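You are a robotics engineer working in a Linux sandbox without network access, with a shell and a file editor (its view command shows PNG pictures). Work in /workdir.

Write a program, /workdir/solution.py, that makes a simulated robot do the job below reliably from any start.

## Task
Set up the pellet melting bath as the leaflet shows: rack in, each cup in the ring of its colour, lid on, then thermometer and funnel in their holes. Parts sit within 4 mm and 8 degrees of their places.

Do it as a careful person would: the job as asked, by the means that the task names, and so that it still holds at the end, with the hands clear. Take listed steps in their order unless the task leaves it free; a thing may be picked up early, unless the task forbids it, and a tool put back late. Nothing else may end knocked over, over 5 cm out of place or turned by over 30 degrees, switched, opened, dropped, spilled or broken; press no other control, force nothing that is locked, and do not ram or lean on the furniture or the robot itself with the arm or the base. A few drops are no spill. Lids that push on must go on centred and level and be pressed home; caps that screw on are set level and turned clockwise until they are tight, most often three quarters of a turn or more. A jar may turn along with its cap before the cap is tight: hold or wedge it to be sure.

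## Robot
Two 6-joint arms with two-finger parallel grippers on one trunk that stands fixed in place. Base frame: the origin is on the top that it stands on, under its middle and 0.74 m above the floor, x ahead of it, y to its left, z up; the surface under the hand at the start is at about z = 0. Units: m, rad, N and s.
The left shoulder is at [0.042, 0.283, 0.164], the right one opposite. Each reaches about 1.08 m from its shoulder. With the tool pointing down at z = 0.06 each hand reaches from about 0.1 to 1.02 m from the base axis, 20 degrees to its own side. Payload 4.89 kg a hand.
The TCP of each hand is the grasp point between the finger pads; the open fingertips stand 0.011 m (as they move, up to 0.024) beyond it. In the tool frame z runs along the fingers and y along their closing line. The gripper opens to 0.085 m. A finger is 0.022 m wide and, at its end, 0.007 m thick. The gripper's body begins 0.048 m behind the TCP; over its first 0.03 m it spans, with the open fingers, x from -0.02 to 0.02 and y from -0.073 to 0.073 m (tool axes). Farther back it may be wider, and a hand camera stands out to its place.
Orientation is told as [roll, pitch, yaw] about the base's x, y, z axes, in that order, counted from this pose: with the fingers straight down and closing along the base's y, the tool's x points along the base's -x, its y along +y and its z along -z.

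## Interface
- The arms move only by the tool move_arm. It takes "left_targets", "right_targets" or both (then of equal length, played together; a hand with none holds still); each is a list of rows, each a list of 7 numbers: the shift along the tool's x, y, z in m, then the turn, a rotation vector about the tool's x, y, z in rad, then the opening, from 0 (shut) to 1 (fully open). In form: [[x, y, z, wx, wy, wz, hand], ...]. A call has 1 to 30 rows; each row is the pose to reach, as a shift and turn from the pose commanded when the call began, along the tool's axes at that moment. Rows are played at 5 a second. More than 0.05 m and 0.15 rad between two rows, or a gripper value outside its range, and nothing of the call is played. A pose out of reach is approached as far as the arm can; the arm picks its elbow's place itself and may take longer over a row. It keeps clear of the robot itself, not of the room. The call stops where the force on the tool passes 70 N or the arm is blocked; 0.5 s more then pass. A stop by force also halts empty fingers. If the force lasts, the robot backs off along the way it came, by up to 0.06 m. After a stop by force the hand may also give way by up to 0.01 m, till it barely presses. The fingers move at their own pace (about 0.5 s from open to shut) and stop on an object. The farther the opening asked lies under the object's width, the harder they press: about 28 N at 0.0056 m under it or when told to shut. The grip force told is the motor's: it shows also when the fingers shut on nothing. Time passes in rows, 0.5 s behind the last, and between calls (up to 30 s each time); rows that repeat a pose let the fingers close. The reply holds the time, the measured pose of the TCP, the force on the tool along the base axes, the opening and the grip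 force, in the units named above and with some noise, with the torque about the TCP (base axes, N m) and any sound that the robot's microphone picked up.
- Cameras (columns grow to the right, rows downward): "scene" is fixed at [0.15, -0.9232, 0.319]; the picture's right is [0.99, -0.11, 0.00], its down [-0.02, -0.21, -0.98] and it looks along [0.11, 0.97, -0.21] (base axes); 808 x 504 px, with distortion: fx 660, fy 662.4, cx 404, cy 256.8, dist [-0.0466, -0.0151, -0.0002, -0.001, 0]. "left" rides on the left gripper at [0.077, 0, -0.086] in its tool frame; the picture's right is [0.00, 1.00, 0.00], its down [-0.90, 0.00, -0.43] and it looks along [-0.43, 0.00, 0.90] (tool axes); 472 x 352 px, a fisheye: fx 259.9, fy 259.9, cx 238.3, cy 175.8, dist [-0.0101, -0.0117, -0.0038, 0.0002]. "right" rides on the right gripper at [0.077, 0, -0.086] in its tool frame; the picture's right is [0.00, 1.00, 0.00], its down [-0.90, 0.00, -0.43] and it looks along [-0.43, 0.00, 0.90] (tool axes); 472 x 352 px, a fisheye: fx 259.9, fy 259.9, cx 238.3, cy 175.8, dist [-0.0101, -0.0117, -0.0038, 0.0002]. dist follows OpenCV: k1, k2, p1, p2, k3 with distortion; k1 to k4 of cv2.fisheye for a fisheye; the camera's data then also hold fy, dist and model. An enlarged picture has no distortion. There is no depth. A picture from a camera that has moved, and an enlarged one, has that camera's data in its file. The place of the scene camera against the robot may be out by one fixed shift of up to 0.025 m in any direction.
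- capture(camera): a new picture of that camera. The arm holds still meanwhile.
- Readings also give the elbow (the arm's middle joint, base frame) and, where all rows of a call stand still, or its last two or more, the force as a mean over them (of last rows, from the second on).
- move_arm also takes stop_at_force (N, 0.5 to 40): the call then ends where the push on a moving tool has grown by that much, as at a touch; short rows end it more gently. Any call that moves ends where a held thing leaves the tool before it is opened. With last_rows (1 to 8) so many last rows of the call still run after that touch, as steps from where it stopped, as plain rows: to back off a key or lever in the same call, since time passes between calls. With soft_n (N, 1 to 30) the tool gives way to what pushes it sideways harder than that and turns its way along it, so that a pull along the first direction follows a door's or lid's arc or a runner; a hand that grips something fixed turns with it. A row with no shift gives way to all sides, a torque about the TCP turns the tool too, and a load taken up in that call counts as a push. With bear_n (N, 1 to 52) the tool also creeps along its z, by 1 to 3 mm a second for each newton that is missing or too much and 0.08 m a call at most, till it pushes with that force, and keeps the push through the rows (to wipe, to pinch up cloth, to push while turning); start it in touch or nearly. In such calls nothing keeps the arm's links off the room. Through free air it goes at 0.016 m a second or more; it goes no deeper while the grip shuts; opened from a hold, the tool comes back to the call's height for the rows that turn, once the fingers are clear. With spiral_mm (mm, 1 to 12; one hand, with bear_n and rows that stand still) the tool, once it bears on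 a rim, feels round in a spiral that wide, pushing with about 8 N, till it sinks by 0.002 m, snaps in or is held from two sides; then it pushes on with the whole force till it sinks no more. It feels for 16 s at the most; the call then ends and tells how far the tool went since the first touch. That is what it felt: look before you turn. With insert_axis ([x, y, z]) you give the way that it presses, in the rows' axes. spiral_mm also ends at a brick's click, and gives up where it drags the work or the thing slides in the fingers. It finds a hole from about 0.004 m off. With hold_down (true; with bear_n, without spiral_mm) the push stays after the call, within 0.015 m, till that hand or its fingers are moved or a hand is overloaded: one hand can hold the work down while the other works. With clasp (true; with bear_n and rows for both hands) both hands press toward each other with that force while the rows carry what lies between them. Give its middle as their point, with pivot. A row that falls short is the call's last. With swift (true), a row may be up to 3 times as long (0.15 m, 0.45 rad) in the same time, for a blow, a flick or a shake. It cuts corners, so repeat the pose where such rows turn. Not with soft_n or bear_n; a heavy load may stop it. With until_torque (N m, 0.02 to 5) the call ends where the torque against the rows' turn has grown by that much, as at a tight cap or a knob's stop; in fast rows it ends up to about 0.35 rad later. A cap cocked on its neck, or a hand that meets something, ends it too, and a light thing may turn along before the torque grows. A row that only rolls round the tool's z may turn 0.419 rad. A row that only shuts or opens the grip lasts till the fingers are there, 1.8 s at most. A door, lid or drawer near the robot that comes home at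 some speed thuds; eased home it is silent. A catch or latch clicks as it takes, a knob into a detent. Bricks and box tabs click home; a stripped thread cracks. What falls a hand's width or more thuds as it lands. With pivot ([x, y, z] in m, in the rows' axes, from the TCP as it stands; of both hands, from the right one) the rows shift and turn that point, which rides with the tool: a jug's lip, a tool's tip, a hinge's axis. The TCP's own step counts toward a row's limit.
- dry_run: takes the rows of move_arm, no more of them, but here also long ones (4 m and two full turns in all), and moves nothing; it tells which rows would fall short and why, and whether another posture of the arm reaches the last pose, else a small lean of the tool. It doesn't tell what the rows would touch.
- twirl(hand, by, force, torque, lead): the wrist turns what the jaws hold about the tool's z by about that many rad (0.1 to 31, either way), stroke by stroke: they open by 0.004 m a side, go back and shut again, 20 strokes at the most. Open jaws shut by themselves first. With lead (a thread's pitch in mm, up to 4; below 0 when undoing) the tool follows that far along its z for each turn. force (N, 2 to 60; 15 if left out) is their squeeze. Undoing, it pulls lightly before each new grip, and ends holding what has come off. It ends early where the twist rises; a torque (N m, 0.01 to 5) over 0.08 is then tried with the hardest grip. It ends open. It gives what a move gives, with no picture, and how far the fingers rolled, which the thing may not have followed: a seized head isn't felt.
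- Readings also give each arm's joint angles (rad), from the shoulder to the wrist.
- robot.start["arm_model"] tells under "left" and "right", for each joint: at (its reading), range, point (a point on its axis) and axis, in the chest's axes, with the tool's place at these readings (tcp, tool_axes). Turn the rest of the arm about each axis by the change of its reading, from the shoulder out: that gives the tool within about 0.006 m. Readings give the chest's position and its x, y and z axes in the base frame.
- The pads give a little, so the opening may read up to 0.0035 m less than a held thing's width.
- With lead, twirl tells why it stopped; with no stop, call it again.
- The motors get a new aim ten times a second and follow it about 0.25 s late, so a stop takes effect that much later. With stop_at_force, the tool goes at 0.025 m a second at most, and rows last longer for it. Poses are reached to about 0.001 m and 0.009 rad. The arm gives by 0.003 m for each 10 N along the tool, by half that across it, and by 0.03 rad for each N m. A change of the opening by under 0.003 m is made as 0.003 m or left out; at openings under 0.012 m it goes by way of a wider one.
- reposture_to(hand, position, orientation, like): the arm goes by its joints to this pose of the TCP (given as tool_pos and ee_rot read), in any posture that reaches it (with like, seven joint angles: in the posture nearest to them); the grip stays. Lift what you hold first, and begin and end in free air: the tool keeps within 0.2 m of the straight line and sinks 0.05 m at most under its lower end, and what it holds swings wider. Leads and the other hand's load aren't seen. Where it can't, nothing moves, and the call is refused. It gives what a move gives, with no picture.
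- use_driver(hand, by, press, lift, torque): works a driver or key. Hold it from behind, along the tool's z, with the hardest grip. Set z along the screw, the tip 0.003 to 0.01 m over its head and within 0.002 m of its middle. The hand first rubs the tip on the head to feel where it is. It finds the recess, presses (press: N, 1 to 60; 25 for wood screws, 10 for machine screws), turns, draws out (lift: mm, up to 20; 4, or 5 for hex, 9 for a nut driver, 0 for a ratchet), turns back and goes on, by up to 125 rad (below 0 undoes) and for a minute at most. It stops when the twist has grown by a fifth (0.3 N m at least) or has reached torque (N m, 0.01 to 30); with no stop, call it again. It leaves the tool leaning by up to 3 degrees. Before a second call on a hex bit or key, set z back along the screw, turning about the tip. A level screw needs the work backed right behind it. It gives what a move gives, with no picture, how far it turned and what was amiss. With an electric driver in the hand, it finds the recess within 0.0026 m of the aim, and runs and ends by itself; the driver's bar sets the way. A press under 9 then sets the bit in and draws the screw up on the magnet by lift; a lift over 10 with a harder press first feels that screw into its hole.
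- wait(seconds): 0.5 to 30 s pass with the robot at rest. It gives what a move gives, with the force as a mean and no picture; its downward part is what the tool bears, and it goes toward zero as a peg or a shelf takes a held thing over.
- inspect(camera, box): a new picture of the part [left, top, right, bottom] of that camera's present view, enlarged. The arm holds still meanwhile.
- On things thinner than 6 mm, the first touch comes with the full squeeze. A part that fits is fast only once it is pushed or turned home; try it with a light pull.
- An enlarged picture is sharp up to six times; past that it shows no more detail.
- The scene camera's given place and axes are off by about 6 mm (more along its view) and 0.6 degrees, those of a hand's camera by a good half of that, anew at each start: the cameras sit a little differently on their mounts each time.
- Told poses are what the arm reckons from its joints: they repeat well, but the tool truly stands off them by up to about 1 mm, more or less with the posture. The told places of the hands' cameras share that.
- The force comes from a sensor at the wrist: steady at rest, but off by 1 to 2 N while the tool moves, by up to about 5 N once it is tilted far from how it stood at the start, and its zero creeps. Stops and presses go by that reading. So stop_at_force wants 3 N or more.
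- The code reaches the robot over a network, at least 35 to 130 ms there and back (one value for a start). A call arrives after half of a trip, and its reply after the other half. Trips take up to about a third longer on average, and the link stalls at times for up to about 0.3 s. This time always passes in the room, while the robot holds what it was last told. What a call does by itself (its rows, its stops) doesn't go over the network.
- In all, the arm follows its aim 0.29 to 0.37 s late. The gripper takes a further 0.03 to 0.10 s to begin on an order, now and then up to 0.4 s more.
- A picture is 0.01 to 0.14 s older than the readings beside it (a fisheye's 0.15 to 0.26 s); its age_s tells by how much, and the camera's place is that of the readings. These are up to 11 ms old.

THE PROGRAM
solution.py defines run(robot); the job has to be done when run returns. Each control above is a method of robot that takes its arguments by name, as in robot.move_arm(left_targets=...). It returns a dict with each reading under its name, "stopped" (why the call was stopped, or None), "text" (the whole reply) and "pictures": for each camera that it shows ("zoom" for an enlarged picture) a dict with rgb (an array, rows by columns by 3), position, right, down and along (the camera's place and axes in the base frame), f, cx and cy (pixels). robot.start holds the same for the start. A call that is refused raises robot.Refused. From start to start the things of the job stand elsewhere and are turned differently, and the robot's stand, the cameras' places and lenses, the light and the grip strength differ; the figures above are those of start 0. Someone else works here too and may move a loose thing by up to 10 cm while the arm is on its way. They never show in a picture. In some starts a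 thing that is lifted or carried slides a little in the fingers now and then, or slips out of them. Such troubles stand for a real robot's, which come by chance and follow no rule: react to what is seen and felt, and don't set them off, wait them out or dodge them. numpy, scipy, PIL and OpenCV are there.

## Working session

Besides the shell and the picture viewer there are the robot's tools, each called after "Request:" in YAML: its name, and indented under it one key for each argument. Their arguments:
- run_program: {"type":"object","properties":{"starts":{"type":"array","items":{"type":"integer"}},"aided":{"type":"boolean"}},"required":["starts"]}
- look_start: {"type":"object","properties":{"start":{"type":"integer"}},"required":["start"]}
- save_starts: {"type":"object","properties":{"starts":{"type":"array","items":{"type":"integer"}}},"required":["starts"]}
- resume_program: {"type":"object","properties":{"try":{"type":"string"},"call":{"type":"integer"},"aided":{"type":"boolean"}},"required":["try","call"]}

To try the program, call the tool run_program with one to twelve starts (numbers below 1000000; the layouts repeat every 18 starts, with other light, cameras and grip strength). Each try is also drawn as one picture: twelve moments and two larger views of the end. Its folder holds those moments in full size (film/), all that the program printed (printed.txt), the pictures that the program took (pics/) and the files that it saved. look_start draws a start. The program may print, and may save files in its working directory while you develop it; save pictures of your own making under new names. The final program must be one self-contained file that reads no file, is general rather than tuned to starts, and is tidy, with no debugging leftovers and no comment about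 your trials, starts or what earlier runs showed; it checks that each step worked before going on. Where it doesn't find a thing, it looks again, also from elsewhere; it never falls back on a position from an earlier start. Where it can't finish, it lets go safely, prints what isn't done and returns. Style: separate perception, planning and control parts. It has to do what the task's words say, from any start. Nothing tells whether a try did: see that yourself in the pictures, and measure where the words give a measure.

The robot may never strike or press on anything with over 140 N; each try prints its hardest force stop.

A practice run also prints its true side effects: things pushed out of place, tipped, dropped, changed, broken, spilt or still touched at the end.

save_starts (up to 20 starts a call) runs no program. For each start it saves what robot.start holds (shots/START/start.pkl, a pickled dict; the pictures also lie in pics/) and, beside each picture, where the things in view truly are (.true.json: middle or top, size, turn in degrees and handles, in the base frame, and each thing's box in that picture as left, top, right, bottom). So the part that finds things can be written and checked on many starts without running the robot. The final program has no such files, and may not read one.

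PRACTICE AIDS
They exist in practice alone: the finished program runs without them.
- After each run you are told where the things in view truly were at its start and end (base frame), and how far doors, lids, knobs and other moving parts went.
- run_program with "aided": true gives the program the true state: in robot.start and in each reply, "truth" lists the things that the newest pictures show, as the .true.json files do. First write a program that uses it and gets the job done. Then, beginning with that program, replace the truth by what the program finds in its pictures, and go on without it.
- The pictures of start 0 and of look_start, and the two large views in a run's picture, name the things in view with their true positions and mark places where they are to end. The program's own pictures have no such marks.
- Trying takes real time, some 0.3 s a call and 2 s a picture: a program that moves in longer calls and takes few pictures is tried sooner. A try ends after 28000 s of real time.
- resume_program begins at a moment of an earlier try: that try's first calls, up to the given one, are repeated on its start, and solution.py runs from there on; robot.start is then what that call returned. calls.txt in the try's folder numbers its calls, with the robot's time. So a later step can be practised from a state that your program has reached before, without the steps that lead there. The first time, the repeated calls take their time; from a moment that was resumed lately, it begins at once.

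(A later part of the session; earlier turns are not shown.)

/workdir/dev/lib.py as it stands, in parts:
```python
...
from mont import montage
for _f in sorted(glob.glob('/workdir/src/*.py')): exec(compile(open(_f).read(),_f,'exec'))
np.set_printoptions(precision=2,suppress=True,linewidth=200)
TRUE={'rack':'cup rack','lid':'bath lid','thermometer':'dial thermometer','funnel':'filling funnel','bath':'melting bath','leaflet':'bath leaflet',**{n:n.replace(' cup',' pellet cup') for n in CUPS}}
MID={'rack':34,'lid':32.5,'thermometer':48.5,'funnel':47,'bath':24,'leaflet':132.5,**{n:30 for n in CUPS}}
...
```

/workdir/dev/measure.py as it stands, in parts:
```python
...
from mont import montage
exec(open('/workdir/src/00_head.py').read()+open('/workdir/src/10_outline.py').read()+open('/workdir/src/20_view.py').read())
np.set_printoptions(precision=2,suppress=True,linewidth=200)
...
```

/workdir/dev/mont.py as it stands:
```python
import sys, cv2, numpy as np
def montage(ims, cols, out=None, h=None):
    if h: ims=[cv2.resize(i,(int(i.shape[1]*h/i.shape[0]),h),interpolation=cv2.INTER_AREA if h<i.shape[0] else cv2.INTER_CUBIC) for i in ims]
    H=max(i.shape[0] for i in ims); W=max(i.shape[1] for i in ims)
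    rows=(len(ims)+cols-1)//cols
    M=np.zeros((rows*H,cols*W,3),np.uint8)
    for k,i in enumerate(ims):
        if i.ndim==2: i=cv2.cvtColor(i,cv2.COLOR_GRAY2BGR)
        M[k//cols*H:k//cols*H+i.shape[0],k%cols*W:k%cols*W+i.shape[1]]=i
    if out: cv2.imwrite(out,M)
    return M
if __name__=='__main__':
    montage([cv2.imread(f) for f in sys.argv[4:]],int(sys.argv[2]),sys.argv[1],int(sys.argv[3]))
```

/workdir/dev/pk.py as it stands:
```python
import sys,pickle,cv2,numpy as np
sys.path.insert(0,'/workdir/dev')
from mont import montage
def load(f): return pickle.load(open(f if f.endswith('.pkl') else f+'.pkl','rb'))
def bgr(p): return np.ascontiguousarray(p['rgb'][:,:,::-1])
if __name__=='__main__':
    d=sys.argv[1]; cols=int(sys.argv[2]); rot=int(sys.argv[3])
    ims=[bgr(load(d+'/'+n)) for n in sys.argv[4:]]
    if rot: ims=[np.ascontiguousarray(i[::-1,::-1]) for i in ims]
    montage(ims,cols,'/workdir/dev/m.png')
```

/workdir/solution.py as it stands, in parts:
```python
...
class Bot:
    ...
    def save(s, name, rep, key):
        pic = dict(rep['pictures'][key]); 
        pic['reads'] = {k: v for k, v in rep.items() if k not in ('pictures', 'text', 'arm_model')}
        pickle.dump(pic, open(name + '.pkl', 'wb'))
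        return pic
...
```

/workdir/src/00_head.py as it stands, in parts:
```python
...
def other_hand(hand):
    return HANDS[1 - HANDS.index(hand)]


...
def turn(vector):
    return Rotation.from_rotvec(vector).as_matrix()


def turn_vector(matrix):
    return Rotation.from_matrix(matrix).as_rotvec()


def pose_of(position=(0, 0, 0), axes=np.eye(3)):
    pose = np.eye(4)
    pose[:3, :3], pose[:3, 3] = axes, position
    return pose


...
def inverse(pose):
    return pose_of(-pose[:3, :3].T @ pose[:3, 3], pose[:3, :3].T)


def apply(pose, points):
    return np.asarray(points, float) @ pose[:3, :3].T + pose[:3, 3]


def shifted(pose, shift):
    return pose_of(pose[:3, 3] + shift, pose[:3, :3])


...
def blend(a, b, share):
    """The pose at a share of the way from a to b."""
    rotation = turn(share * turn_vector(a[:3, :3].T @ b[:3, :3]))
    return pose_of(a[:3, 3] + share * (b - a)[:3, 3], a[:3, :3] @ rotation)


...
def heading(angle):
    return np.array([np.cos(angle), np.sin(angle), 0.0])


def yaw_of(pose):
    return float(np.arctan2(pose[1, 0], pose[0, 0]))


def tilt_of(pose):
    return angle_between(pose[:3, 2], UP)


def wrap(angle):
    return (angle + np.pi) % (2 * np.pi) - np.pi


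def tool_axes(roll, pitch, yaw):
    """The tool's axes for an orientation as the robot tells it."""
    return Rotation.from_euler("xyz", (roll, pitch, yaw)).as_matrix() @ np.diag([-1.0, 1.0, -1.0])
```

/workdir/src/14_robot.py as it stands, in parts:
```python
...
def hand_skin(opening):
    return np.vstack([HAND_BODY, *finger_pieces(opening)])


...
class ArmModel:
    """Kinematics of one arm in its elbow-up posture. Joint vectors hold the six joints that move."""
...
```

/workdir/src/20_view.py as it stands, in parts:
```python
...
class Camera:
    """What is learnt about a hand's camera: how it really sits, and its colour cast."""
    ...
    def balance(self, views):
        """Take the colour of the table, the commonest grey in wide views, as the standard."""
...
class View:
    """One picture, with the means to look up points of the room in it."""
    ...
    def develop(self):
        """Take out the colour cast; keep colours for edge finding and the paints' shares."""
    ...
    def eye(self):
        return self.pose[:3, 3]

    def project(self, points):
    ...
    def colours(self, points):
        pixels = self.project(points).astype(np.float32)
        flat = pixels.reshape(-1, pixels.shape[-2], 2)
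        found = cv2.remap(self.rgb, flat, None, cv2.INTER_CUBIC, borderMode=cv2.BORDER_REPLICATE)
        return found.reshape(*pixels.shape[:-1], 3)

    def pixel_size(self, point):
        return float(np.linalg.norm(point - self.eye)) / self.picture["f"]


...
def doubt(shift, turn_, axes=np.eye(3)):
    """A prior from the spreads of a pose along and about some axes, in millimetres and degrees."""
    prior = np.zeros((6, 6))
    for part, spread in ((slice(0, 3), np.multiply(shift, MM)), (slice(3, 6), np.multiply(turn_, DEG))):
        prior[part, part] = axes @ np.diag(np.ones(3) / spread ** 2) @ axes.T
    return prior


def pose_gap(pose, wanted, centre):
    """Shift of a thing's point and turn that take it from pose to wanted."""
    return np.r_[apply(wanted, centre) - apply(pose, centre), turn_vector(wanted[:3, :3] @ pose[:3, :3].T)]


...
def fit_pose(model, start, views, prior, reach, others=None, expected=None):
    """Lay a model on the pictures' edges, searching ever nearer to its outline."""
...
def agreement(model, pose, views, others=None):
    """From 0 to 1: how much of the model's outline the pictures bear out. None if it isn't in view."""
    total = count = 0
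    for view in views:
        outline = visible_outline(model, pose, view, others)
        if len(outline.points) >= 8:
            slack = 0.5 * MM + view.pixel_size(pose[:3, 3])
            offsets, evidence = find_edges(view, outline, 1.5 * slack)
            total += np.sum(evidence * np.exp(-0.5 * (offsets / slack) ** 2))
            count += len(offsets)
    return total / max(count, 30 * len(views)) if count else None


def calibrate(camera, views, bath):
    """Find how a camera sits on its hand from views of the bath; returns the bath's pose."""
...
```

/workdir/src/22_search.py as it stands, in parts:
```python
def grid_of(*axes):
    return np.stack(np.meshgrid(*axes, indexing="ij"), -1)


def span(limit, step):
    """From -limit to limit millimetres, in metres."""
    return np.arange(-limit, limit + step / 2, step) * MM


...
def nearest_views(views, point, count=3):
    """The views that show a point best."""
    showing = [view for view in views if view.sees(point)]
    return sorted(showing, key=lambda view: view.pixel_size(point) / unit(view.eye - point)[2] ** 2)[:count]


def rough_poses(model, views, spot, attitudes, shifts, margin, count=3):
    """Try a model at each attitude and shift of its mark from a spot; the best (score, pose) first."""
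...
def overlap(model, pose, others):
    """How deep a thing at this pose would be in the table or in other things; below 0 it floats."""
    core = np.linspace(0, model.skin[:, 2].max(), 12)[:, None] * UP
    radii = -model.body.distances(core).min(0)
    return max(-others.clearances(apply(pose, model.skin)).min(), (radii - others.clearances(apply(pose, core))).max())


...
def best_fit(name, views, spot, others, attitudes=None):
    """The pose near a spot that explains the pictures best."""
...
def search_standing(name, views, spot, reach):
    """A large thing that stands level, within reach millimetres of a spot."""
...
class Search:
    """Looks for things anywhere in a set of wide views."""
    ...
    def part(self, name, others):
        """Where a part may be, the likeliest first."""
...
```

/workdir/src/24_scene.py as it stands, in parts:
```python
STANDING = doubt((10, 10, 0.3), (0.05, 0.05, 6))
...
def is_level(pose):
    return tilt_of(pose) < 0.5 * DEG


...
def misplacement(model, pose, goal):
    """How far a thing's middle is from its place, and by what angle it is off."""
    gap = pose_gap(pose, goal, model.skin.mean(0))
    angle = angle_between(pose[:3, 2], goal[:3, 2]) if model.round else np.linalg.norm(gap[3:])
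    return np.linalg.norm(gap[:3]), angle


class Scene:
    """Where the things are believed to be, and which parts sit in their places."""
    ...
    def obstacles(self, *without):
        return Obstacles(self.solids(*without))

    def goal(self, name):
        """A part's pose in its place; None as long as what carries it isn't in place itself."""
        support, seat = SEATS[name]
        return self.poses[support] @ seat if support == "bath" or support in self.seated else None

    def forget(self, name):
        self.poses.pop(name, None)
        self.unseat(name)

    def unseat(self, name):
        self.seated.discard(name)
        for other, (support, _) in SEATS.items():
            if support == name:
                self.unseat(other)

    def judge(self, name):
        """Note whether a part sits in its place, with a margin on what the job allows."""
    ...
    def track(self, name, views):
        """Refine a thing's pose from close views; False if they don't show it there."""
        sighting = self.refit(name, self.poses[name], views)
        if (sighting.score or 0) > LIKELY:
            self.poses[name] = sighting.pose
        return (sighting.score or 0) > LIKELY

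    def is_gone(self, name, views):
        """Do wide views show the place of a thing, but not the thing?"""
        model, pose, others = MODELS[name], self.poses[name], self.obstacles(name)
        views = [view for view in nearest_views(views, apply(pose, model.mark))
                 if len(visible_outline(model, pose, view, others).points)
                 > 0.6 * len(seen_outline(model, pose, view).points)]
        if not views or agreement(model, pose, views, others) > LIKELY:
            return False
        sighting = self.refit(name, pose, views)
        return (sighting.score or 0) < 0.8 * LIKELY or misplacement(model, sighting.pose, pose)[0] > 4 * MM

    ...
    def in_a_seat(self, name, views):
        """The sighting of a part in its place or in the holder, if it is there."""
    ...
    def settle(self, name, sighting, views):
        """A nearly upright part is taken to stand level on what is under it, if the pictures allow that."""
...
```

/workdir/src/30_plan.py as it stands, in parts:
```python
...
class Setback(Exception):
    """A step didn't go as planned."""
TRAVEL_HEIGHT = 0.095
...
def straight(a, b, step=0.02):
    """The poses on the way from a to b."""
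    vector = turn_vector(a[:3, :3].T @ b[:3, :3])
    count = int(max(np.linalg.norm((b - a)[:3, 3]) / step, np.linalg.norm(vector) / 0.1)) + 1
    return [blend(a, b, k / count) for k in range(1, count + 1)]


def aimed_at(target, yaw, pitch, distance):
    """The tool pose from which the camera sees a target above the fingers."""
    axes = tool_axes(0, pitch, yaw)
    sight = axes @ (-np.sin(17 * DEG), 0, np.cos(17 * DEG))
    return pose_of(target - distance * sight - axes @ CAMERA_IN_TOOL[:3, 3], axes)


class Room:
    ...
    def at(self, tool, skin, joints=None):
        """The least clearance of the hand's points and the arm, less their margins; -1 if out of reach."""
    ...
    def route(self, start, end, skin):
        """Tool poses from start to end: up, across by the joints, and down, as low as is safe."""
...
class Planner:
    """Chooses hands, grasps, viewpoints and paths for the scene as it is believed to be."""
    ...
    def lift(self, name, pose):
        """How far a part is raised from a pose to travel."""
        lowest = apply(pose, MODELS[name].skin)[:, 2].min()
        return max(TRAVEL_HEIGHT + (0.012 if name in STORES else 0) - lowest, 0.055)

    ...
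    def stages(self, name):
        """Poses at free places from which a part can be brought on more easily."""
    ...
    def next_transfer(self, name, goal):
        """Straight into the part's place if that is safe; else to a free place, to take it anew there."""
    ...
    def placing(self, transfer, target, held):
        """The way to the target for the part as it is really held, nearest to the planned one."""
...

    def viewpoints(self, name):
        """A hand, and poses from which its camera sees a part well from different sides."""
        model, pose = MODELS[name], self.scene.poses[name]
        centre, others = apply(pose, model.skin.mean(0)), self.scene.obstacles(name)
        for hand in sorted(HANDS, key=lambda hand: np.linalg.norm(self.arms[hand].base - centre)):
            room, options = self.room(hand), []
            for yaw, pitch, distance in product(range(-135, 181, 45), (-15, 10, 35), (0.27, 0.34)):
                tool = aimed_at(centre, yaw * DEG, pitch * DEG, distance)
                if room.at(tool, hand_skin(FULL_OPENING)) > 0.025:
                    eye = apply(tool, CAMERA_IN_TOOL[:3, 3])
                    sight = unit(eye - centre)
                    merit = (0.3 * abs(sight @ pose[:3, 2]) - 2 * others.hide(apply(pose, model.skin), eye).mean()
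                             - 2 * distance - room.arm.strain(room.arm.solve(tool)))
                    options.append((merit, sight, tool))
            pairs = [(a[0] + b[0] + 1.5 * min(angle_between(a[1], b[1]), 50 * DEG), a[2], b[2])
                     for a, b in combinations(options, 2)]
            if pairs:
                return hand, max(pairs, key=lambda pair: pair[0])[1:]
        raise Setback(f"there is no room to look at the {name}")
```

```bash
cd /workdir && python - <<'E'
p='/workdir/src/20_view.py'; s=open(p).read()
s=s.replace('''            count += len(offsets)
    return total / max(count, 30 * len(views)) if count else None''','''            count += max(len(offsets), 30)
    return total / count if count else None''')
open(p,'w').write(s)
p='/workdir/src/24_scene.py'; s=open(p).read()
s=s.replace('''    def is_gone(self''','''    def track_held(self, name, tool, held, views):
        """A held part's pose in the tool frame, or None; it may have slid or swung between the pads."""
        model, others, axes = MODELS[name], self.obstacles(name), tool[:3, :3]
        prior = doubt((6, 1, 6), (1.5, 8, 4), axes)

        def fitted(start):
            pose = fit_pose(model, start, views, prior, 5 * MM, others)
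            return Sighting(agreement(model, pose, views, others) or 0, pose)

        best = fitted(tool @ held)
        if best.score < SURE:
            attitudes = [axes @ turn((0, a * DEG, b * DEG)) @ held[:3, :3] for a in range(-42, 43, 6)
                         for b in ((0,) if model.round else range(-16, 17, 4))]
            shifts = grid_of(span(15, 3), [0], span(21, 3)).reshape(-1, 3) @ axes.T
            rough = rough_poses(model, views, apply(tool @ held, model.mark), attitudes, shifts, 2 * MM)
            best = max([best] + [fitted(pose) for _, pose in rough], key=lambda sighting: sighting.score)
        return inverse(tool) @ best.pose if best.score > LIKELY else None

    def is_gone(self''')
open(p,'w').write(s)
E
cat > src/40_control.py <<'E'


# ======================================================================================
# Control
# ======================================================================================

class Rig:
    """The two arms, their grippers and their cameras."""

    def __init__(self, robot):
        self.robot, self.readings = robot, robot.start
        self.cameras = {hand: Camera() for hand in HANDS}
        self.openings = {hand: FULL_OPENING for hand in HANDS}

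    def tool(self, hand):
        return pose_of(self.readings[f"{hand}_tool_pos"], tool_axes(*self.readings[f"{hand}_ee_rot"]))

    def joints(self, hand):
        return np.delete(self.readings[f"{hand}_joint angles"], 2)

    def width(self, hand):
        return self.readings[f"{hand}_gripper_width"]

    def is_at(self, hand, pose, shift, angle):
        gap = pose_gap(self.tool(hand), pose, np.zeros(3))
        return np.linalg.norm(gap[:3]) < shift and np.linalg.norm(gap[3:]) < angle

    def play(self, hand, poses, **options):
        """One call through the given poses; returns why it stopped early, if it did."""
        back, opening = inverse(self.tool(hand)), min(self.openings[hand] / FULL_OPENING, 1.0)
        rows = [np.r_[(back @ pose)[:3, 3], turn_vector((back @ pose)[:3, :3]), opening].tolist() for pose in poses]
        try:
            self.readings = self.robot.move_arm(**{f"{hand}_targets": rows}, **options)
        except self.robot.Refused as refusal:
            raise Setback(f"a move was refused: {refusal}") from None
        return self.readings["stopped"]

    def follow(self, hand, path, step=0.035):
        """Go along a path, easing in and out, by at most step metres a row."""
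        poses = [self.tool(hand), *path]
        gaps = [pose_gap(a, b, np.zeros(3)) for a, b in zip(poses, poses[1:])]
        efforts = np.cumsum([0] + [max(np.linalg.norm(gap[:3]) / step, np.linalg.norm(gap[3:]) / 0.11, 1e-6)
                                   for gap in gaps])
        ends = np.linspace(0, efforts[-1], int(efforts[-1] / 22) + 2)
        for first, last in zip(ends, ends[1:]):
            rows = np.arange(1, int(last - first) + 5)
            speeds = np.minimum(np.minimum(rows, rows[::-1]), 3.5)
            places = np.interp(first + (last - first) * np.cumsum(speeds) / speeds.sum(), efforts, range(len(poses)))
            cells = np.minimum(places.astype(int), len(path) - 1)
            leg = [blend(poses[i], poses[i + 1], place - i) for i, place in zip(cells, places)]
            stopped = self.play(hand, leg + leg[-1:] * 2)
            if stopped or not self.is_at(hand, leg[-1], 6 * MM, 3 * DEG):
                raise Setback(f"the {hand} arm didn't get through: {stopped or 'it fell short'}")

    def feel(self, hand, target, force, step):
        """Go straight toward a pose until the hand meets something; returns why it stopped, if it did."""
        poses = straight(self.tool(hand), target, step)
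        for leg in np.array_split(poses, len(poses) // 30 + 1):
            stopped = self.play(hand, leg, stop_at_force=force)
            if stopped:
                return stopped
        return None

    def press(self, hand, force, rows, **options):
        """Bear straight down with a force for some rows."""
        tool = self.tool(hand)
        return self.play(hand, [tool] * rows, bear_n=force, insert_axis=(-UP @ tool[:3, :3]).tolist(), **options)

    def set_opening(self, hand, opening):
        self.openings[hand] = float(np.clip(opening, 0, FULL_OPENING))
        self.play(hand, [self.tool(hand)] * 2)

    def grip(self, hand, width):
        self.set_opening(hand, width - 8 * MM)

    def holds(self, hand, width):
        """Is something of about this width between the pads?"""
        return max(width - 6 * MM, 1.2 * MM) < self.width(hand) < width + 3 * MM

    def look(self, hand, *regions):
        """A wide view, then an enlarged one of each region (a set of points) that is small in it."""
        camera, width = self.cameras[hand], self.width(hand)
        views = [View(self.robot.capture(camera=hand)["pictures"][hand], camera, width)]
        for points in regions:
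            box = views[0].box_around(points)
            if box:
                views.append(View(self.robot.inspect(camera=hand, box=box)["pictures"]["zoom"], camera, width))
        return views
E
python - <<'E'
p='/workdir/src/20_view.py'; s=open(p).read()
s=s.replace('''    def pixel_size(self, point):''','''    def box_around(self, points):
        """A square part of the picture that holds the points; None if it would be most of the picture."""
        pixels, size = self.project(points), np.array(self.size)
        low, high = np.clip(pixels.min(0) - 14, 0, size), np.clip(pixels.max(0) + 14, 0, size)
        side = max(*(high - low), size[0] / 6)
        corner = np.clip((low + high - side) / 2, 0, size - side)
        return [int(v) for v in (*corner, *(corner + side))] if side < 0.9 * size[1] else None

    def pixel_size(self, point):''')
open(p,'w').write(s)
E
cat > src/50_job.py <<'E'


# ======================================================================================
# The job
# ======================================================================================

# Poses for wide views of the whole table, as (x, y, z, pitch, yaw); a second search uses the second set.
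SURVEYS = [
    {"right": [(0.35, -0.40, 0.37, 15, 0), (0.35, -0.14, 0.37, 15, 0)],
     "left": [(0.35, 0.08, 0.37, 15, 0), (0.35, 0.34, 0.37, 15, 0)]},
    {"right": [(0.44, -0.52, 0.39, 15, 0), (0.44, -0.27, 0.39, 18, 0), (0.3, -0.1, 0.37, 0, 0)],
     "left": [(0.44, -0.03, 0.39, 18, 0), (0.44, 0.22, 0.39, 18, 0), (0.42, 0.48, 0.39, 15, 0)]}]
# Views of the bath that show how a camera sits, as (yaw toward the other hand, pitch, distance).
CALIBRATION_VIEWS = [(0, 18, 0.25), (-90, -20, 0.26), (90, -10, 0.31)]
SEARCH_ORDER = ["lid", "rack", "funnel", "thermometer", *sorted(CUPS, key=lambda name: name == "white cup")]
MOST_STEPS = 45


class Job:
    def __init__(self, robot):
        self.rig, self.scene = Rig(robot), Scene()
        arms = {hand: ArmModel(robot.start["arm_model"][hand], robot.start["chest position"]) for hand in HANDS}
        self.planner = Planner(arms, self.scene)
        self.hand = HANDS[0]
        self.transfer = self.held = None
        self.calibrated = self.sure = False
        self.failed_searches = 0

    # ---- moving and looking

    def skin(self, hand):
        """The points of a hand and of what it holds, in its tool frame."""
        skin = hand_skin(round(max(self.rig.width(hand), self.rig.openings[hand]), 3))
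        loaded = self.held is not None and hand == self.transfer.hand
        return np.vstack([skin, apply(self.held, MODELS[self.transfer.name].skin)]) if loaded else skin

    def move(self, hand, target):
        carried = [self.transfer.name] if self.held is not None else []
        room = self.planner.room(hand, *carried, other_joints=self.rig.joints(other_hand(hand)))
        path = room.route(self.rig.tool(hand), target, self.skin(hand))
        if path is None:
            raise Setback(f"the {hand} hand finds no clear way")
        self.hand = hand
        self.rig.follow(hand, path, 0.025 if carried else 0.04)

    def park(self, hand):
        if not self.rig.is_at(hand, self.planner.parks[hand], 0.01, 5 * DEG):
            self.rig.openings[hand] = FULL_OPENING
            self.move(hand, self.planner.parks[hand])

    def travel(self, hand, target, opening=None):
        """Bring a hand to a pose, with the other one out of the way."""
        self.park(other_hand(hand))
        if opening is not None:
            self.rig.openings[hand] = opening
        self.move(hand, target)

    def go_straight(self, hand, *targets, step=0.02):
        poses = [self.rig.tool(hand), *targets]
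        self.rig.follow(hand, [pose for a, b in zip(poses, targets) for pose in straight(a, b)], step)

    def look_at(self, hand, *names):
        return self.rig.look(hand, *(apply(self.scene.poses[name], MODELS[name].skin) for name in names))

    def check_around(self, view, *without):
        """Make sure that the things in a wide view are still where they were."""
        gone = [name for name in self.scene.poses
                if name not in (*without, "board", "leaflet") and self.scene.is_gone(name, [view])]
        if gone:
            raise Setback(f"something has moved: {', '.join(gone)}")

    # ---- finding the things

    def wide_views(self):
        views = []
        for hand, places in SURVEYS[self.failed_searches % len(SURVEYS)].items():
            for x, y, z, pitch, yaw in places:
                self.travel(hand, pose_of((x, y, z), tool_axes(0, pitch * DEG, yaw * DEG)), FULL_OPENING)
                views += self.rig.look(hand, np.array([(0.12, y - 0.15, 0.03), (0.48, y + 0.15, 0.03)]))
        return views

    def calibrate_cameras(self, views):
        """Find the bath, and from closer views of it how the cameras sit and see colours."""
        own = {hand: [view for view in views if view.camera is self.rig.cameras[hand]] for hand in HANDS}
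        for hand in HANDS:
            self.rig.cameras[hand].balance([view for view in own[hand] if view.fisheye])
        for view in views:
            view.develop()
        self.find_bath(Search(views))
        self.scene.poses["board"] = self.scene.poses["bath"]
        self.find_leaflet(views)
        for hand in HANDS:
            bath, side = self.scene.poses["bath"], self.planner.arms[hand].side
            for yaw, pitch, distance in CALIBRATION_VIEWS:
                self.travel(hand, self.planner.clear_view(hand, apply(bath, BATH.mark), side * yaw * DEG,
                                                          pitch * DEG, distance), FULL_OPENING)
                own[hand].append(self.look_at(hand, "bath")[-1])
            self.scene.poses["bath"] = calibrate(self.rig.cameras[hand], own[hand], bath)
        self.scene.poses["board"] = fit_pose(BOARD, self.scene.poses["bath"], views, STANDING, 8 * MM)
        self.scene.poses["leaflet"] = fit_pose(LEAFLET, self.scene.poses["leaflet"], views, STANDING, 8 * MM)
        self.calibrated = True

    def find_bath(self, search):
        sighting = search.bath()
        if sighting.score < 0.25:
            self.failed_searches += 1
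            raise Setback("the bath isn't in sight")
        self.scene.poses["bath"] = sighting.pose

    def find_leaflet(self, views):
        behind = apply(self.scene.poses["board"], (0, 0.23, -BOARD_TOP))
        self.scene.poses["leaflet"] = search_standing("leaflet", [v for v in views if v.fisheye], behind, 150).pose

    def study(self, name):
        """Look at a part closely from two sides; True if it is there."""
        model, views = MODELS[name], []
        hand, viewpoints = self.planner.viewpoints(name)
        spot = apply(self.scene.poses[name], model.mark)
        for tool in viewpoints:
            self.travel(hand, tool, FULL_OPENING)
            reach = np.linalg.norm(model.skin - model.mark, axis=1).max()
            views.append(self.rig.look(hand, spot + reach * np.vstack([np.eye(3), -np.eye(3)])[[0, 1, 3, 4]])[-1])
        sighting = best_fit(name, views, spot, self.scene.obstacles(name))
        sighting = self.scene.settle(name, sighting, views)
        self.scene.poses[name] = sighting.pose
        return sighting.score > 0.42

    def find_part(self, name, search):
        seated = self.scene.in_a_seat(name, search.views)
        for sighting in [seated] if seated else search.part(name, self.scene.obstacles(name))[:3]:
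            if sighting.score > 0.2:
                near = nearest_views(search.views, apply(sighting.pose, MODELS[name].mark))
                score, self.scene.poses[name] = seated or self.scene.settle(name, sighting, near)
                if seated or score > SURE and is_level(self.scene.poses[name]) or self.study(name):
                    self.scene.judge(name)
                    return
        self.scene.forget(name)

    def survey(self):
        """Look over the whole table, and search for all that isn't where it was believed to be."""
        views = self.wide_views()
        if not self.calibrated:
            self.calibrate_cameras(views)
        gone = [name for name in self.scene.poses if name != "board" and self.scene.is_gone(name, views)]
        search = Search(views)
        if "bath" in gone:
            self.find_bath(search)
            self.scene.unseat("bath")
        if "leaflet" in gone:
            self.find_leaflet(views)
        for name in PARTS:
            if name in gone:
                self.scene.forget(name)
        for name in SEARCH_ORDER:
            if name not in self.scene.poses:
                self.find_part(name, search)
        for name in PARTS:
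            if name in self.scene.poses and name not in self.scene.seated:
                self.scene.judge(name)
        missing = [name for name in PARTS if name not in self.scene.poses]
        if missing:
            self.failed_searches += 1
            if self.failed_searches % 3:
                raise Setback(f"not in sight: {', '.join(missing)}")
        self.sure = True

    # ---- picking and placing

    def pick(self, name, goal):
        transfer = self.planner.next_transfer(name, goal)
        hand, width, planned = transfer.hand, transfer.grasp.width, self.scene.poses[name]
        self.travel(hand, transfer.pick.behind, transfer.pick.opening)
        views = self.look_at(hand, name)
        if not self.scene.track(name, views):
            self.scene.forget(name)
            raise Setback(f"the {name} isn't where it was")
        self.check_around(views[0], name)
        pose = self.scene.poses[name]
        reach = self.planner.room(hand, name).reach(pose @ inverse(planned) @ transfer.pick.tool, width,
                                                    self.planner.lift(name, pose),
                                                    [(transfer.pick.opening - width) / 2])
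        if reach is None:
            return
        self.go_straight(hand, reach.behind, blend(reach.behind, reach.tool, 0.4))
        if self.rig.feel(hand, reach.tool, 6, 5 * MM):
            raise Setback(f"the hand met something on its way to the {name}")
        self.rig.grip(hand, width)
        if not self.rig.holds(hand, width):
            raise Setback(f"the fingers missed the {name}")
        self.scene.unseat(name)
        self.transfer, self.held = transfer, inverse(self.rig.tool(hand)) @ pose
        self.go_straight(hand, reach.above, step=0.012)

    def look_at_load(self, *others):
        """See how the part lies in the hand now; returns the views, with close ones of other things."""
        name, hand = self.transfer.name, self.transfer.hand
        tool = self.rig.tool(hand)
        self.scene.poses[name] = tool @ self.held
        views = self.look_at(hand, name, *others)
        held = self.scene.track_held(name, tool, self.held, views[:2])
        if held is None or not self.rig.holds(hand, self.transfer.grasp.width):
            raise Setback(f"the {name} isn't properly in the hand")
        self.held, self.scene.poses[name] = held, tool @ held
        return views

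    def line_up(self, target, height):
        """Bring the held part to a height straight above a target, looking again after each correction."""
        for _ in range(4):
            reach = self.planner.placing(self.transfer, target, self.held)
            entry, tool = shifted(reach.tool, height * UP), self.rig.tool(self.transfer.hand)
            if self.rig.is_at(self.transfer.hand, entry, 0.6 * MM, 0.5 * DEG):
                break
            self.go_straight(self.transfer.hand, shifted(entry, max(0.0, (tool - entry)[2, 3]) * UP), entry)
            self.look_at_load()
        return reach

    def lower(self, tool):
        """Lower the held part until it touches; returns how far above its target it is then."""
        hand = self.transfer.hand
        now = self.rig.tool(hand)
        if (now - tool)[2, 3] > 0 or True:
            self.rig.feel(hand, shifted(now, ((tool - now)[2, 3] - 6 * MM) * UP), 6, 2.5 * MM)
        if not self.rig.holds(hand, self.transfer.grasp.width):
            raise Setback(f"the {self.transfer.name} has left the hand")
        return (self.rig.tool(hand) - tool)[2, 3]

    def release(self, reach):
        """Let go, draw back and see where the part has come to rest."""
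        name, hand = self.transfer.name, self.transfer.hand
        self.scene.poses[name] = self.rig.tool(hand) @ self.held
        self.rig.set_opening(hand, reach.opening)
        self.held = None
        self.go_straight(hand, shifted(self.rig.tool(hand), (reach.behind - reach.tool)[:3, 3]), step=0.015)
        self.rig.set_opening(hand, FULL_OPENING)
        return self.look_at(hand, name)

    def seat(self):
        """Put the held part in its place."""
        name, hand, support = self.transfer.name, self.transfer.hand, SEATS[self.transfer.name][0]
        lookout = self.planner.placing(self.transfer, self.scene.goal(name), self.held).above
        if not MODELS[name].round:
            lookout = shifted(lookout, 0.02 * UP - 0.045 * lookout[:3, 0])
        self.travel(hand, lookout)
        views = self.look_at_load(support)
        if not self.scene.track(support, views):
            raise Setback(f"the {support} isn't where it was")
        for _ in range(3):
            reach = self.line_up(self.scene.goal(name), ENTRIES[name] + 8 * MM)
            height = self.lower(reach.tool)
            if height > 3 * MM:
                self.rig.press(hand, 10, 3, spiral_mm=4)
                height = self.lower(reach.tool)
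            if height < 3 * MM:
                break
            self.go_straight(hand, shifted(reach.tool, (ENTRIES[name] + 12 * MM) * UP))
            self.scene.track(support, self.look_at_load(support))
        else:
            raise Setback(f"the {name} doesn't go in")
        views = self.release(reach)
        self.scene.poses[name] = self.scene.goal(name)
        if not self.scene.track(name, views):
            self.scene.forget(name)
            raise Setback(f"the {name} didn't stay in its place")
        self.scene.judge(name)
        self.check_around(views[0], name)

    def put_down(self, target):
        """Put the held part down at a free place."""
        name, hand = self.transfer.name, self.transfer.hand
        self.travel(hand, self.planner.placing(self.transfer, target, self.held).above)
        self.check_around(self.look_at_load()[0], name)
        reach = self.line_up(target, 12 * MM)
        self.lower(reach.tool)
        views = self.release(reach)
        self.scene.poses[name] = target
        if not self.scene.track(name, views):
            self.scene.forget(name)
            raise Setback(f"the {name} didn't stay where it was put")

    def advance(self, name):
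        """Bring a part, or first a part that is in its way, one transfer nearer to its place."""
        if name not in self.scene.poses:
            raise Setback(f"the {name} hasn't been found")
        blockers = self.scene.blockers(name)
        self.pick(*((blockers[0], None) if blockers else (name, self.scene.goal(name))))
        if self.held is not None:
            self.seat() if self.transfer.final else self.put_down(self.transfer.target)

    # ---- setbacks

    def set_aside(self):
        """Put down a part that is still in the hand after a setback."""
        name = self.transfer.name
        store = [self.scene.poses["board"] @ STORES[name]] if name in STORES else []
        for target in [target for targets in self.planner.stages(name) for target in targets] + store:
            try:
                self.planner.placing(self.transfer, target, self.held)
            except Setback:
                continue
            return self.put_down(target)
        raise Setback(f"there is no place to put the {name} down")

    def back_off(self):
        """Get the working hand out from between the things, with its part if it still has it."""
        hand, tool = self.hand, self.rig.tool(self.hand)
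        if self.held is not None and self.rig.holds(hand, self.transfer.grasp.width):
            rise = TRAVEL_HEIGHT + 0.015 - apply(tool, self.skin(hand))[:, 2].min()
            self.rig.feel(hand, shifted(tool, max(rise, 0.01) * UP), 20, 5 * MM)
            return
        if self.held is not None:
            self.scene.forget(self.transfer.name)
            self.held = None
        if self.rig.width(hand) > self.rig.openings[hand] + 1 * MM or self.rig.openings[hand] < 0.01:
            self.rig.set_opening(hand, self.rig.width(hand) + 12 * MM)
        if tool[2, 3] < 0.16:
            self.rig.feel(hand, shifted(tool, -0.09 * tool[:3, 2]), 20, 5 * MM)

    def step(self):
        """Do the next thing that is needed; False when nothing is left."""
        waiting = [name for name in PARTS if name not in self.scene.seated]
        if self.held is not None:
            self.set_aside()
        elif not self.sure:
            self.survey()
        elif waiting:
            self.advance(waiting[0])
        return bool(waiting)

    def do(self):
        for hand in HANDS:
            tool = self.rig.tool(hand)
            self.go_straight(hand, shifted(tool, max(0.0, 0.42 - tool[2, 3]) * UP), step=0.04)
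        for hand in HANDS:
            self.park(hand)
        for _ in range(MOST_STEPS):
            try:
                if not self.step():
                    break
            except Setback as setback:
                print(f"Setback: {setback}")
                self.sure = False
                self.back_off()
        for hand in (self.hand, other_hand(self.hand)):
            self.park(hand)
        waiting = [name for name in PARTS if name not in self.scene.seated]
        print(f"Not in place: {', '.join(waiting)}" if waiting else "The bath is set up.")


def run(robot):
    Job(robot).do()
E
python - <<'E'
p='/workdir/src/30_plan.py'; s=open(p).read()
s=s.replace('''    def viewpoints(self''','''    def clear_view(self, hand, target, yaw, pitch, distance):
        """A pose that aims the camera at a target, drawn back as far as is needed to keep clear."""
        room = self.room(hand)
        for more, lean in product((0, 0.04, 0.08, 0.12, 0.2), (1, 0)):
            tool = aimed_at(target, yaw, lean * pitch, distance + more)
            if room.at(tool, hand_skin(FULL_OPENING)) > 0.025:
                return tool
        return aimed_at(target, 0, 15 * DEG, 0.42)

    def viewpoints(self''')
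open(p,'w').write(s)
E
cat > dev/debug.py <<'E'


# ---------------------------------------------------------------- development hooks
import pickle as _pickle, time as _time, traceback as _tb
np.set_printoptions(precision=1, suppress=True, linewidth=200)
_TRUE={'rack':'cup rack','lid':'bath lid','thermometer':'dial thermometer','funnel':'filling funnel','bath':'melting bath','leaflet':'bath leaflet',**{n:n.replace(' cup',' pellet cup') for n in CUPS}}
_MID={'rack':34,'lid':32.5,'thermometer':48.5,'funnel':47,'bath':24,'leaflet':132.5,**{n:30 for n in CUPS}}
class _D: calls=0; truth={}; views=[]; job=None; t0=0; log=[]
def _err(name,pose):
    t=_D.truth.get(_TRUE.get(name))
    if t is None or pose is None: return ''
    d=(apply(pose,(0,0,_MID[name]*MM))-t['centre'])/MM
    s=f"err={d.round(1)} tilt {tilt_of(pose)/DEG:.1f}/{t['tilt']}"
    if not MODELS[name].round: s+=f" dyaw {wrap(yaw_of(pose)-t['yaw']*DEG)/DEG:.1f}"
    return s
def _say(*a): print(f'[{_D.calls}|{_time.process_time()-_D.t0:.0f}s]',*a)
class _Robot:
    def __init__(s,r): s.r=r; s.start=r.start; s.Refused=r.Refused; s.note(r.start)
    def note(s,rep):
        t=rep.get('truth') or []
        if isinstance(t,dict): t=t.get('things',[])
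        for x in t:
            o=_D.truth.get(x['name']); held=_D.job and _D.job.transfer and _TRUE[_D.job.transfer.name]==x['name']
            if o and not held and np.linalg.norm(np.subtract(o['centre'],x['centre']))>0.003: _say('   TRUTH MOVED',x['name'],o['centre'],o['tilt'],'->',x['centre'],x['tilt'])
            _D.truth[x['name']]=x
    def __getattr__(s,k):
        def f(**kw):
            rep=getattr(s.r,k)(**kw); _D.calls+=1; s.note(rep)
            if k=='move_arm':
                h='left' if 'left_targets' in kw else 'right'; o={a:b for a,b in kw.items() if 'targets' not in a and a!='insert_axis'}
                _D.log.append(f"{_D.calls} {h} rows={len(kw[h+'_targets'])} g={kw[h+'_targets'][-1][6]*85:.1f} {o} -> {rep[h+'_tool_pos']} {rep[h+'_ee_rot']} w={rep[h+'_gripper_width']} gf={rep[h+'_grasp_force']} F={rep[h+'_contact_force']} {rep.get('stopped')} {rep.get('sound','')}")
                if rep.get('stopped') and ('stop_at_force' not in kw or 'force' not in str(rep['stopped']) and 'touch' not in str(rep['stopped'])): _say('   stopped:',rep['stopped'])
                extra=[x for x in rep if not x.startswith(('left_','right_','chest')) and x not in('stopped','text','time_s','pictures','truth')]
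                if extra: _say('   extra',{x:rep[x] for x in extra})
            return rep
        return f
def _wrap(cls,name,after=None,before=None):
    old=getattr(cls,name)
    def new(self,*a,**k):
        if before: before(self,*a,**k)
        r=old(self,*a,**k)
        if after: after(self,r,*a,**k)
        return r
    setattr(cls,name,new)
def _view(s,r,picture,camera,opening):
    j=_D.job; hand=[h for h in HANDS if j.rig.cameras[h] is camera][0]; s.call=_D.calls
    f=_tb.extract_stack(limit=8); why=[x.name for x in f if x.name not in('new','_view','look','look_at','<genexpr>','step','do')][-2:]
    _D.views.append(dict(call=_D.calls,hand=hand,pic={k:v for k,v in picture.items() if k!='rgb'},opening=opening,why=why,tool=j.rig.tool(hand),truth=dict(_D.truth),poses=dict(j.scene.poses),seated=set(j.scene.seated),held=j.held,name=j.transfer and j.transfer.name))
_wrap(View,'__init__',_view)
def _track(s,r,name,views): _say(' track',name,r,'%.2f'%(agreement(MODELS[name],s.poses[name],views,s.obstacles(name)) or 0),_err(name,s.poses[name]))
_wrap(Scene,'track',_track)
def _held(s,r,name,tool,held,views):
    if r is None: return _say(' held',name,'NOT FOUND')
    g=pose_gap(held,r,MODELS[name].mark); _say(' held',name,'%.2f'%agreement(MODELS[name],tool@r,views,s.obstacles(name)),'change',g[:3]/MM,g[3:]/DEG,_err(name,tool@r))
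_wrap(Scene,'track_held',_held)
_wrap(Scene,'is_gone',lambda s,r,name,views:r and _say(' gone',name,_err(name,s.poses[name])))
_wrap(Search,'part',lambda s,r,name,others:_say(' search',name,[round(float(x.score),2) for x in r],_err(name,r[0].pose) if r else ''))
_wrap(Job,'study',lambda s,r,name:_say(' study',name,r,_err(name,s.scene.poses[name])))
_wrap(Job,'find_part',lambda s,r,name,search:_say(' found',name,name in s.scene.poses and s.scene.poses[name][:3,3]/MM,_err(name,s.scene.poses.get(name))))
_wrap(Job,'calibrate_cameras',lambda s,r,views:_say(' calibrated',[s.rig.cameras[h].mount[:3,3]/MM for h in HANDS],_err('bath',s.scene.poses['bath']),'leaflet',_err('leaflet',s.scene.poses['leaflet'])))
_wrap(Planner,'next_transfer',lambda s,t,name,goal:_say('PLAN',name,t.hand,'final' if t.final else f'stage {t.target[:3,3]/MM}',f'w={t.grasp.width/MM:.0f} lean={t.grasp.lean/DEG:.0f} open={t.pick.opening/MM:.0f} cost={t.cost:.2f} ({t.pick.cost:.2f},{t.place.cost:.2f})'))
_wrap(Job,'lower',lambda s,r,tool:_say(' lower: %.1f mm left'%(r/MM),s.rig.readings[s.transfer.hand+'_contact_force'],bool(s.rig.readings['stopped'])))
_wrap(Rig,'press',lambda s,r,hand,*a,**k:_say(' press',a,k,r))
_wrap(Scene,'judge',lambda s,r,name:s.goal(name) is not None and misplacement(MODELS[name],s.poses[name],s.goal(name))[0]<0.02 and _say(' judge',name,r,np.array(misplacement(MODELS[name],s.poses[name],s.goal(name)))/(MM,DEG)))
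def _state(j):
    st=dict(poses=j.scene.poses,seated=j.scene.seated,cams={h:(c.mount,c.grey) for h,c in j.rig.cameras.items()},openings=j.rig.openings,hand=j.hand,sure=j.sure,calibrated=j.calibrated,arms={h:a.__dict__ for h,a in j.planner.arms.items()})
    if j.held is None: _pickle.dump(st,open(f'state{_D.calls}.p','wb'))
_wrap(Job,'step',before=_state)
_run=run
def run(robot):
    _D.t0=_time.process_time(); r=_Robot(robot)
    try:
        if RESUME:
            st=_pickle.loads(RESUME[1]); _D.calls=RESUME[0]
            j=_D.job=Job.__new__(Job); r.start=dict(r.start,arm_model=RESUME[2],**{'chest position':[0,0,.1641]}); Job.__init__(j,r)
            j.scene.poses.update(st['poses']); j.scene.seated|=st['seated']; j.rig.openings=st['openings']; j.hand=st['hand']; j.sure=st['sure']; j.calibrated=st['calibrated']
            for h in HANDS: j.rig.cameras[h].mount,j.rig.cameras[h].grey=st['cams'][h]; j.planner.arms[h].__dict__.update(st['arms'][h])
        else: j=_D.job=Job(r)
        j.do()
    except SystemExit: pass
    finally:
        _say('END',_D.job.rig.readings['time_s'])
        _pickle.dump(dict(views=_D.views,cams={h:(c.mount,c.grey) for h,c in _D.job.rig.cameras.items()}),open('views.p','wb')); open('moves.txt','w').write('\n'.join(_D.log))
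E
cat > build.py <<'E'
"""build.py [final] [resume RUN CALL] [-x extra.py] [-s STEPS]"""
import sys,glob,pickle
a=sys.argv[1:]
s=''.join(open(f).read() for f in sorted(glob.glob('/workdir/src/*.py')))
if 'final' not in a:
    r=None
    if 'resume' in a:
        i=a.index('resume'); r=(int(a[i+2]),open(f'/workdir/runs/{a[i+1]}/state{a[i+2]}.p','rb').read(),pickle.load(open('/workdir/shots/0/start.pkl','rb'))['arm_model'])
    s+=f'\nRESUME={r!r}\n'+open('/workdir/dev/debug.py').read()
    if '-x' in a: s+=open(a[a.index('-x')+1]).read()
    if '-s' in a: s+=f'\nMOST_STEPS={a[a.index("-s")+1]}\n'
open('/workdir/solution.py','w').write(s); compile(s,'solution.py','exec'); print(len(s.splitlines()),'lines')
E
python build.py; grep -n "search_bath\|solid_distance\|hidden(" src/*
```

```text
1921 lines
```

```bash
cd /workdir && cat > dev/plan_test.py <<'E'
exec(open('/workdir/dev/lib.py').read())
def scene_of(i,rng):
    T={}
    for k in (i,i+18):
      for c in ['scene','left','right']:
        for t in json.load(open(f'shots/{k}/pics/000_{c}.true.json'))['things']: T[t['name']]=t
    sc=Scene()
    for n in ['bath','leaflet','lid','rack','funnel',*CUPS,'thermometer']:
        t=T.get(TRUE[n]) or dict(centre=[.169,.293,.011],yaw=0,tilt=79)
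        if n=='bath' and TRUE[n] not in T: t=dict(centre=[.346,-.105,.033],yaw=-90,tilt=0)
        opts=[]
        for a in (range(0,360,10) if t['tilt'] else [0]):
            ax=turn(t['tilt']*DEG*heading(a*DEG))@turn(t['yaw']*DEG*UP); p=pose_of(np.array(t['centre'])-ax@(0,0,MID[n]*MM),ax)
            opts.append((abs(overlap(MODELS[n],p,sc.obstacles()))+rng.random()*.001,p))
        sc.poses[n]=min(opts,key=lambda o:o[0])[1]
        if n=='bath': sc.poses['board']=sc.poses['bath']
    return sc
st=pickle.load(open('shots/0/start.pkl','rb'))
arms={h:ArmModel(st['arm_model'][h],st['chest position']) for h in HANDS}
if __name__=='__main__':
  for i in map(int,sys.argv[1:]):
    sc=scene_of(i,np.random.default_rng(i)); P=Planner(arms,sc); out=[]; t0=time.time()
    for k in range(14):
        w=[n for n in PARTS if n not in sc.seated]
        if not w: break
        b=sc.blockers(w[0]); n,g=(b[0],None) if b else (w[0],sc.goal(w[0]))
        try: t=P.next_transfer(n,g)
        except Setback as e: out.append('FAIL '+str(e)); break
        held=inverse(t.pick.tool)@sc.poses[n]
        r1=P.room(t.hand).route(P.parks[t.hand],t.pick.behind,hand_skin(t.pick.opening))
        lo=t.place.above if MODELS[n].round else shifted(t.place.above,0.02*UP-0.045*t.place.above[:3,0])
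        r2=P.room(t.hand,n).route(t.pick.above,lo,np.vstack([hand_skin(t.grasp.width),apply(held,MODELS[n].skin)]))
        out.append(f"{n[:5]}:{t.hand[0]}{'' if t.final else '(stage %d,%d)'%tuple(t.target[:2,3]/MM)}{'' if t.grasp.width==GRIPS[n][0].width*MM else ' w%d'%(t.grasp.width/MM)} b{t.grasp.lean/DEG:.0f} c{t.cost:.1f}{'' if r1 else ' NOROUTE1'}{'' if r2 else ' NOROUTE2'}")
        sc.poses[n]=t.target; sc.judge(n)
    print(i,' | '.join(out),'%.0fs'%(time.time()-t0),flush=True)
E
export OMP_NUM_THREADS=1 OPENBLAS_NUM_THREADS=1; (python dev/plan_test.py 0 1 2 3 4 5 6 7 8 > /tmp/p1.txt 2>&1 & python dev/plan_test.py 9 10 11 12 13 14 15 16 17 > /tmp/p2.txt 2>&1; wait); cat /tmp/p1.txt /tmp/p2.txt
```

```text
0 rack:l b0 c0.5 | yello:l b0 c0.7 NOROUTE1 | black:r b0 c0.1 | white:l b0 c0.3 | brown:r b0 c0.1 | lid:r b0 c0.1 | therm:l(stage 261,281) b90 c3.8 | therm:l b30 c1.8 | funne:l b0 c0.2 6s
1 rack:l b0 c0.1 | yello:l b0 c0.1 | black:r b0 c0.2 | white:l b0 c0.4 | brown:l b0 c0.2 | lid:l b0 c0.3 | FAIL there is no safe way to move the thermometer 4s
2 rack:l b0 c0.6 | yello:r b0 c0.1 | black:l b0 c0.2 | white:r b-15 c1.0 | brown:r b0 c0.0 | lid:r b0 c0.1 | FAIL there is no safe way to move the thermometer 5s
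3 FAIL there is no safe way to move the thermometer 1s
4 rack:l b0 c0.4 | yello:r b-15 c0.9 | black:r b15 c2.0 | white:r b30 c2.6 | brown:r b0 c0.3 | lid:r b0 c0.1 | therm:l b0 c0.2 | funne:l b0 c0.3 7s
5 rack:r b0 c0.5 | yello:r b0 c0.1 | black:l b0 c0.4 | white:l b0 c0.6 NOROUTE1 | brown:r b0 c0.0 | lid:r b0 c0.1 | therm:l(stage 325,320) b105 c4.7 | therm:l b60 c2.0 | funne:l b0 c0.2 6s
6 rack:l b0 c0.2 | yello:l b0 c0.3 | black:l b0 c0.3 | white:l b15 c1.5 NOROUTE1 | brown:l b0 c0.3 | lid:r b0 c0.1 | therm:l(stage 185,380) b75 c3.2 | therm:l b30 c1.8 | funne:l b0 c0.2 5s
7 rack:l b0 c0.3 | yello:r b0 c0.1 | black:r(stage 338,121) b105 c5.3 | black:l(stage 359,100) b45 c2.6 | black:l b0 c0.3 | white:l b0 c0.8 NOROUTE1 | brown:r b0 c0.1 | lid:r b0 c0.1 | therm:l b60 c2.7 | funne:r b0 c0.2 8s
8 rack:r b0 c0.3 | yello:l b0 c0.4 | black:l b0 c0.4 | white:r b30 c2.3 | brown:r b0 c0.3 | lid:r b0 c0.1 | FAIL there is no safe way to move the thermometer 5s
9 rack:l b0 c0.5 | yello:l b0 c0.3 | black:r b0 c0.1 | white:r b-15 c1.0 | brown:r b0 c0.2 | lid:r b0 c0.1 | therm:l b60 c2.5 | funne:l b0 c0.2 5s
10 rack:l b0 c0.3 | yello:r b0 c0.1 | black:l b0 c0.3 | white:l b0 c0.7 | brown:l b0 c0.4 | lid:r b0 c0.1 | therm:l b45 c2.5 | funne:l b0 c0.2 5s
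11 rack:l b0 c0.1 | yello:l b0 c0.3 | black:r b-15 c1.0 | white:l b0 c0.1 | brown:l b0 c0.3 | lid:l b0 c0.3 | therm:l b0 c1.2 | funne:l b0 c0.2 5s
12 rack:l b0 c0.4 | yello:r b-15 c0.9 | black:r b0 c0.1 | white:l b0 c0.3 | brown:l b0 c0.4 | lid:r b0 c0.1 | therm:l b60 c2.8 | funne:l b0 c0.2 5s
13 rack:l b0 c0.6 | yello:l b0 c0.3 | black:l b0 c0.2 | white:r b0 c0.2 | brown:l b0 c0.3 | lid:r b0 c0.5 | therm:l b15 c1.0 | funne:l b0 c0.2 4s
14 rack:l b0 c0.2 | yello:l b0 c0.5 NOROUTE1 | black:l b0 c0.3 | white:r b0 c1.0 | brown:l b0 c0.2 | lid:r b0 c0.1 | FAIL there is no safe way to move the thermometer 5s
15 rack:l b0 c0.3 | yello:r b-15 c1.0 | black:r b0 c0.1 | white:r b-15 c1.0 | brown:r b0 c0.1 | lid:r b0 c0.1 | therm:l(stage 261,281) b-90 c4.0 | therm:l b30 c1.8 | funne:l b0 c0.2 6s
16 rack:l b0 c0.5 | yello:l b0 c0.3 | black:l b0 c0.4 | white:l b0 c1.4 NOROUTE1 | brown:l b0 c0.3 | lid:r b0 c0.1 | FAIL there is no safe way to move the thermometer 5s
17 rack:l b0 c0.4 | yello:r b0 c0.1 | black:l b0 c0.4 | white:l b0 c0.7 | brown:l b0 c0.3 | lid:r b0 c0.1 | therm:l b60 c2.9 | funne:l b0 c0.2 4s
```

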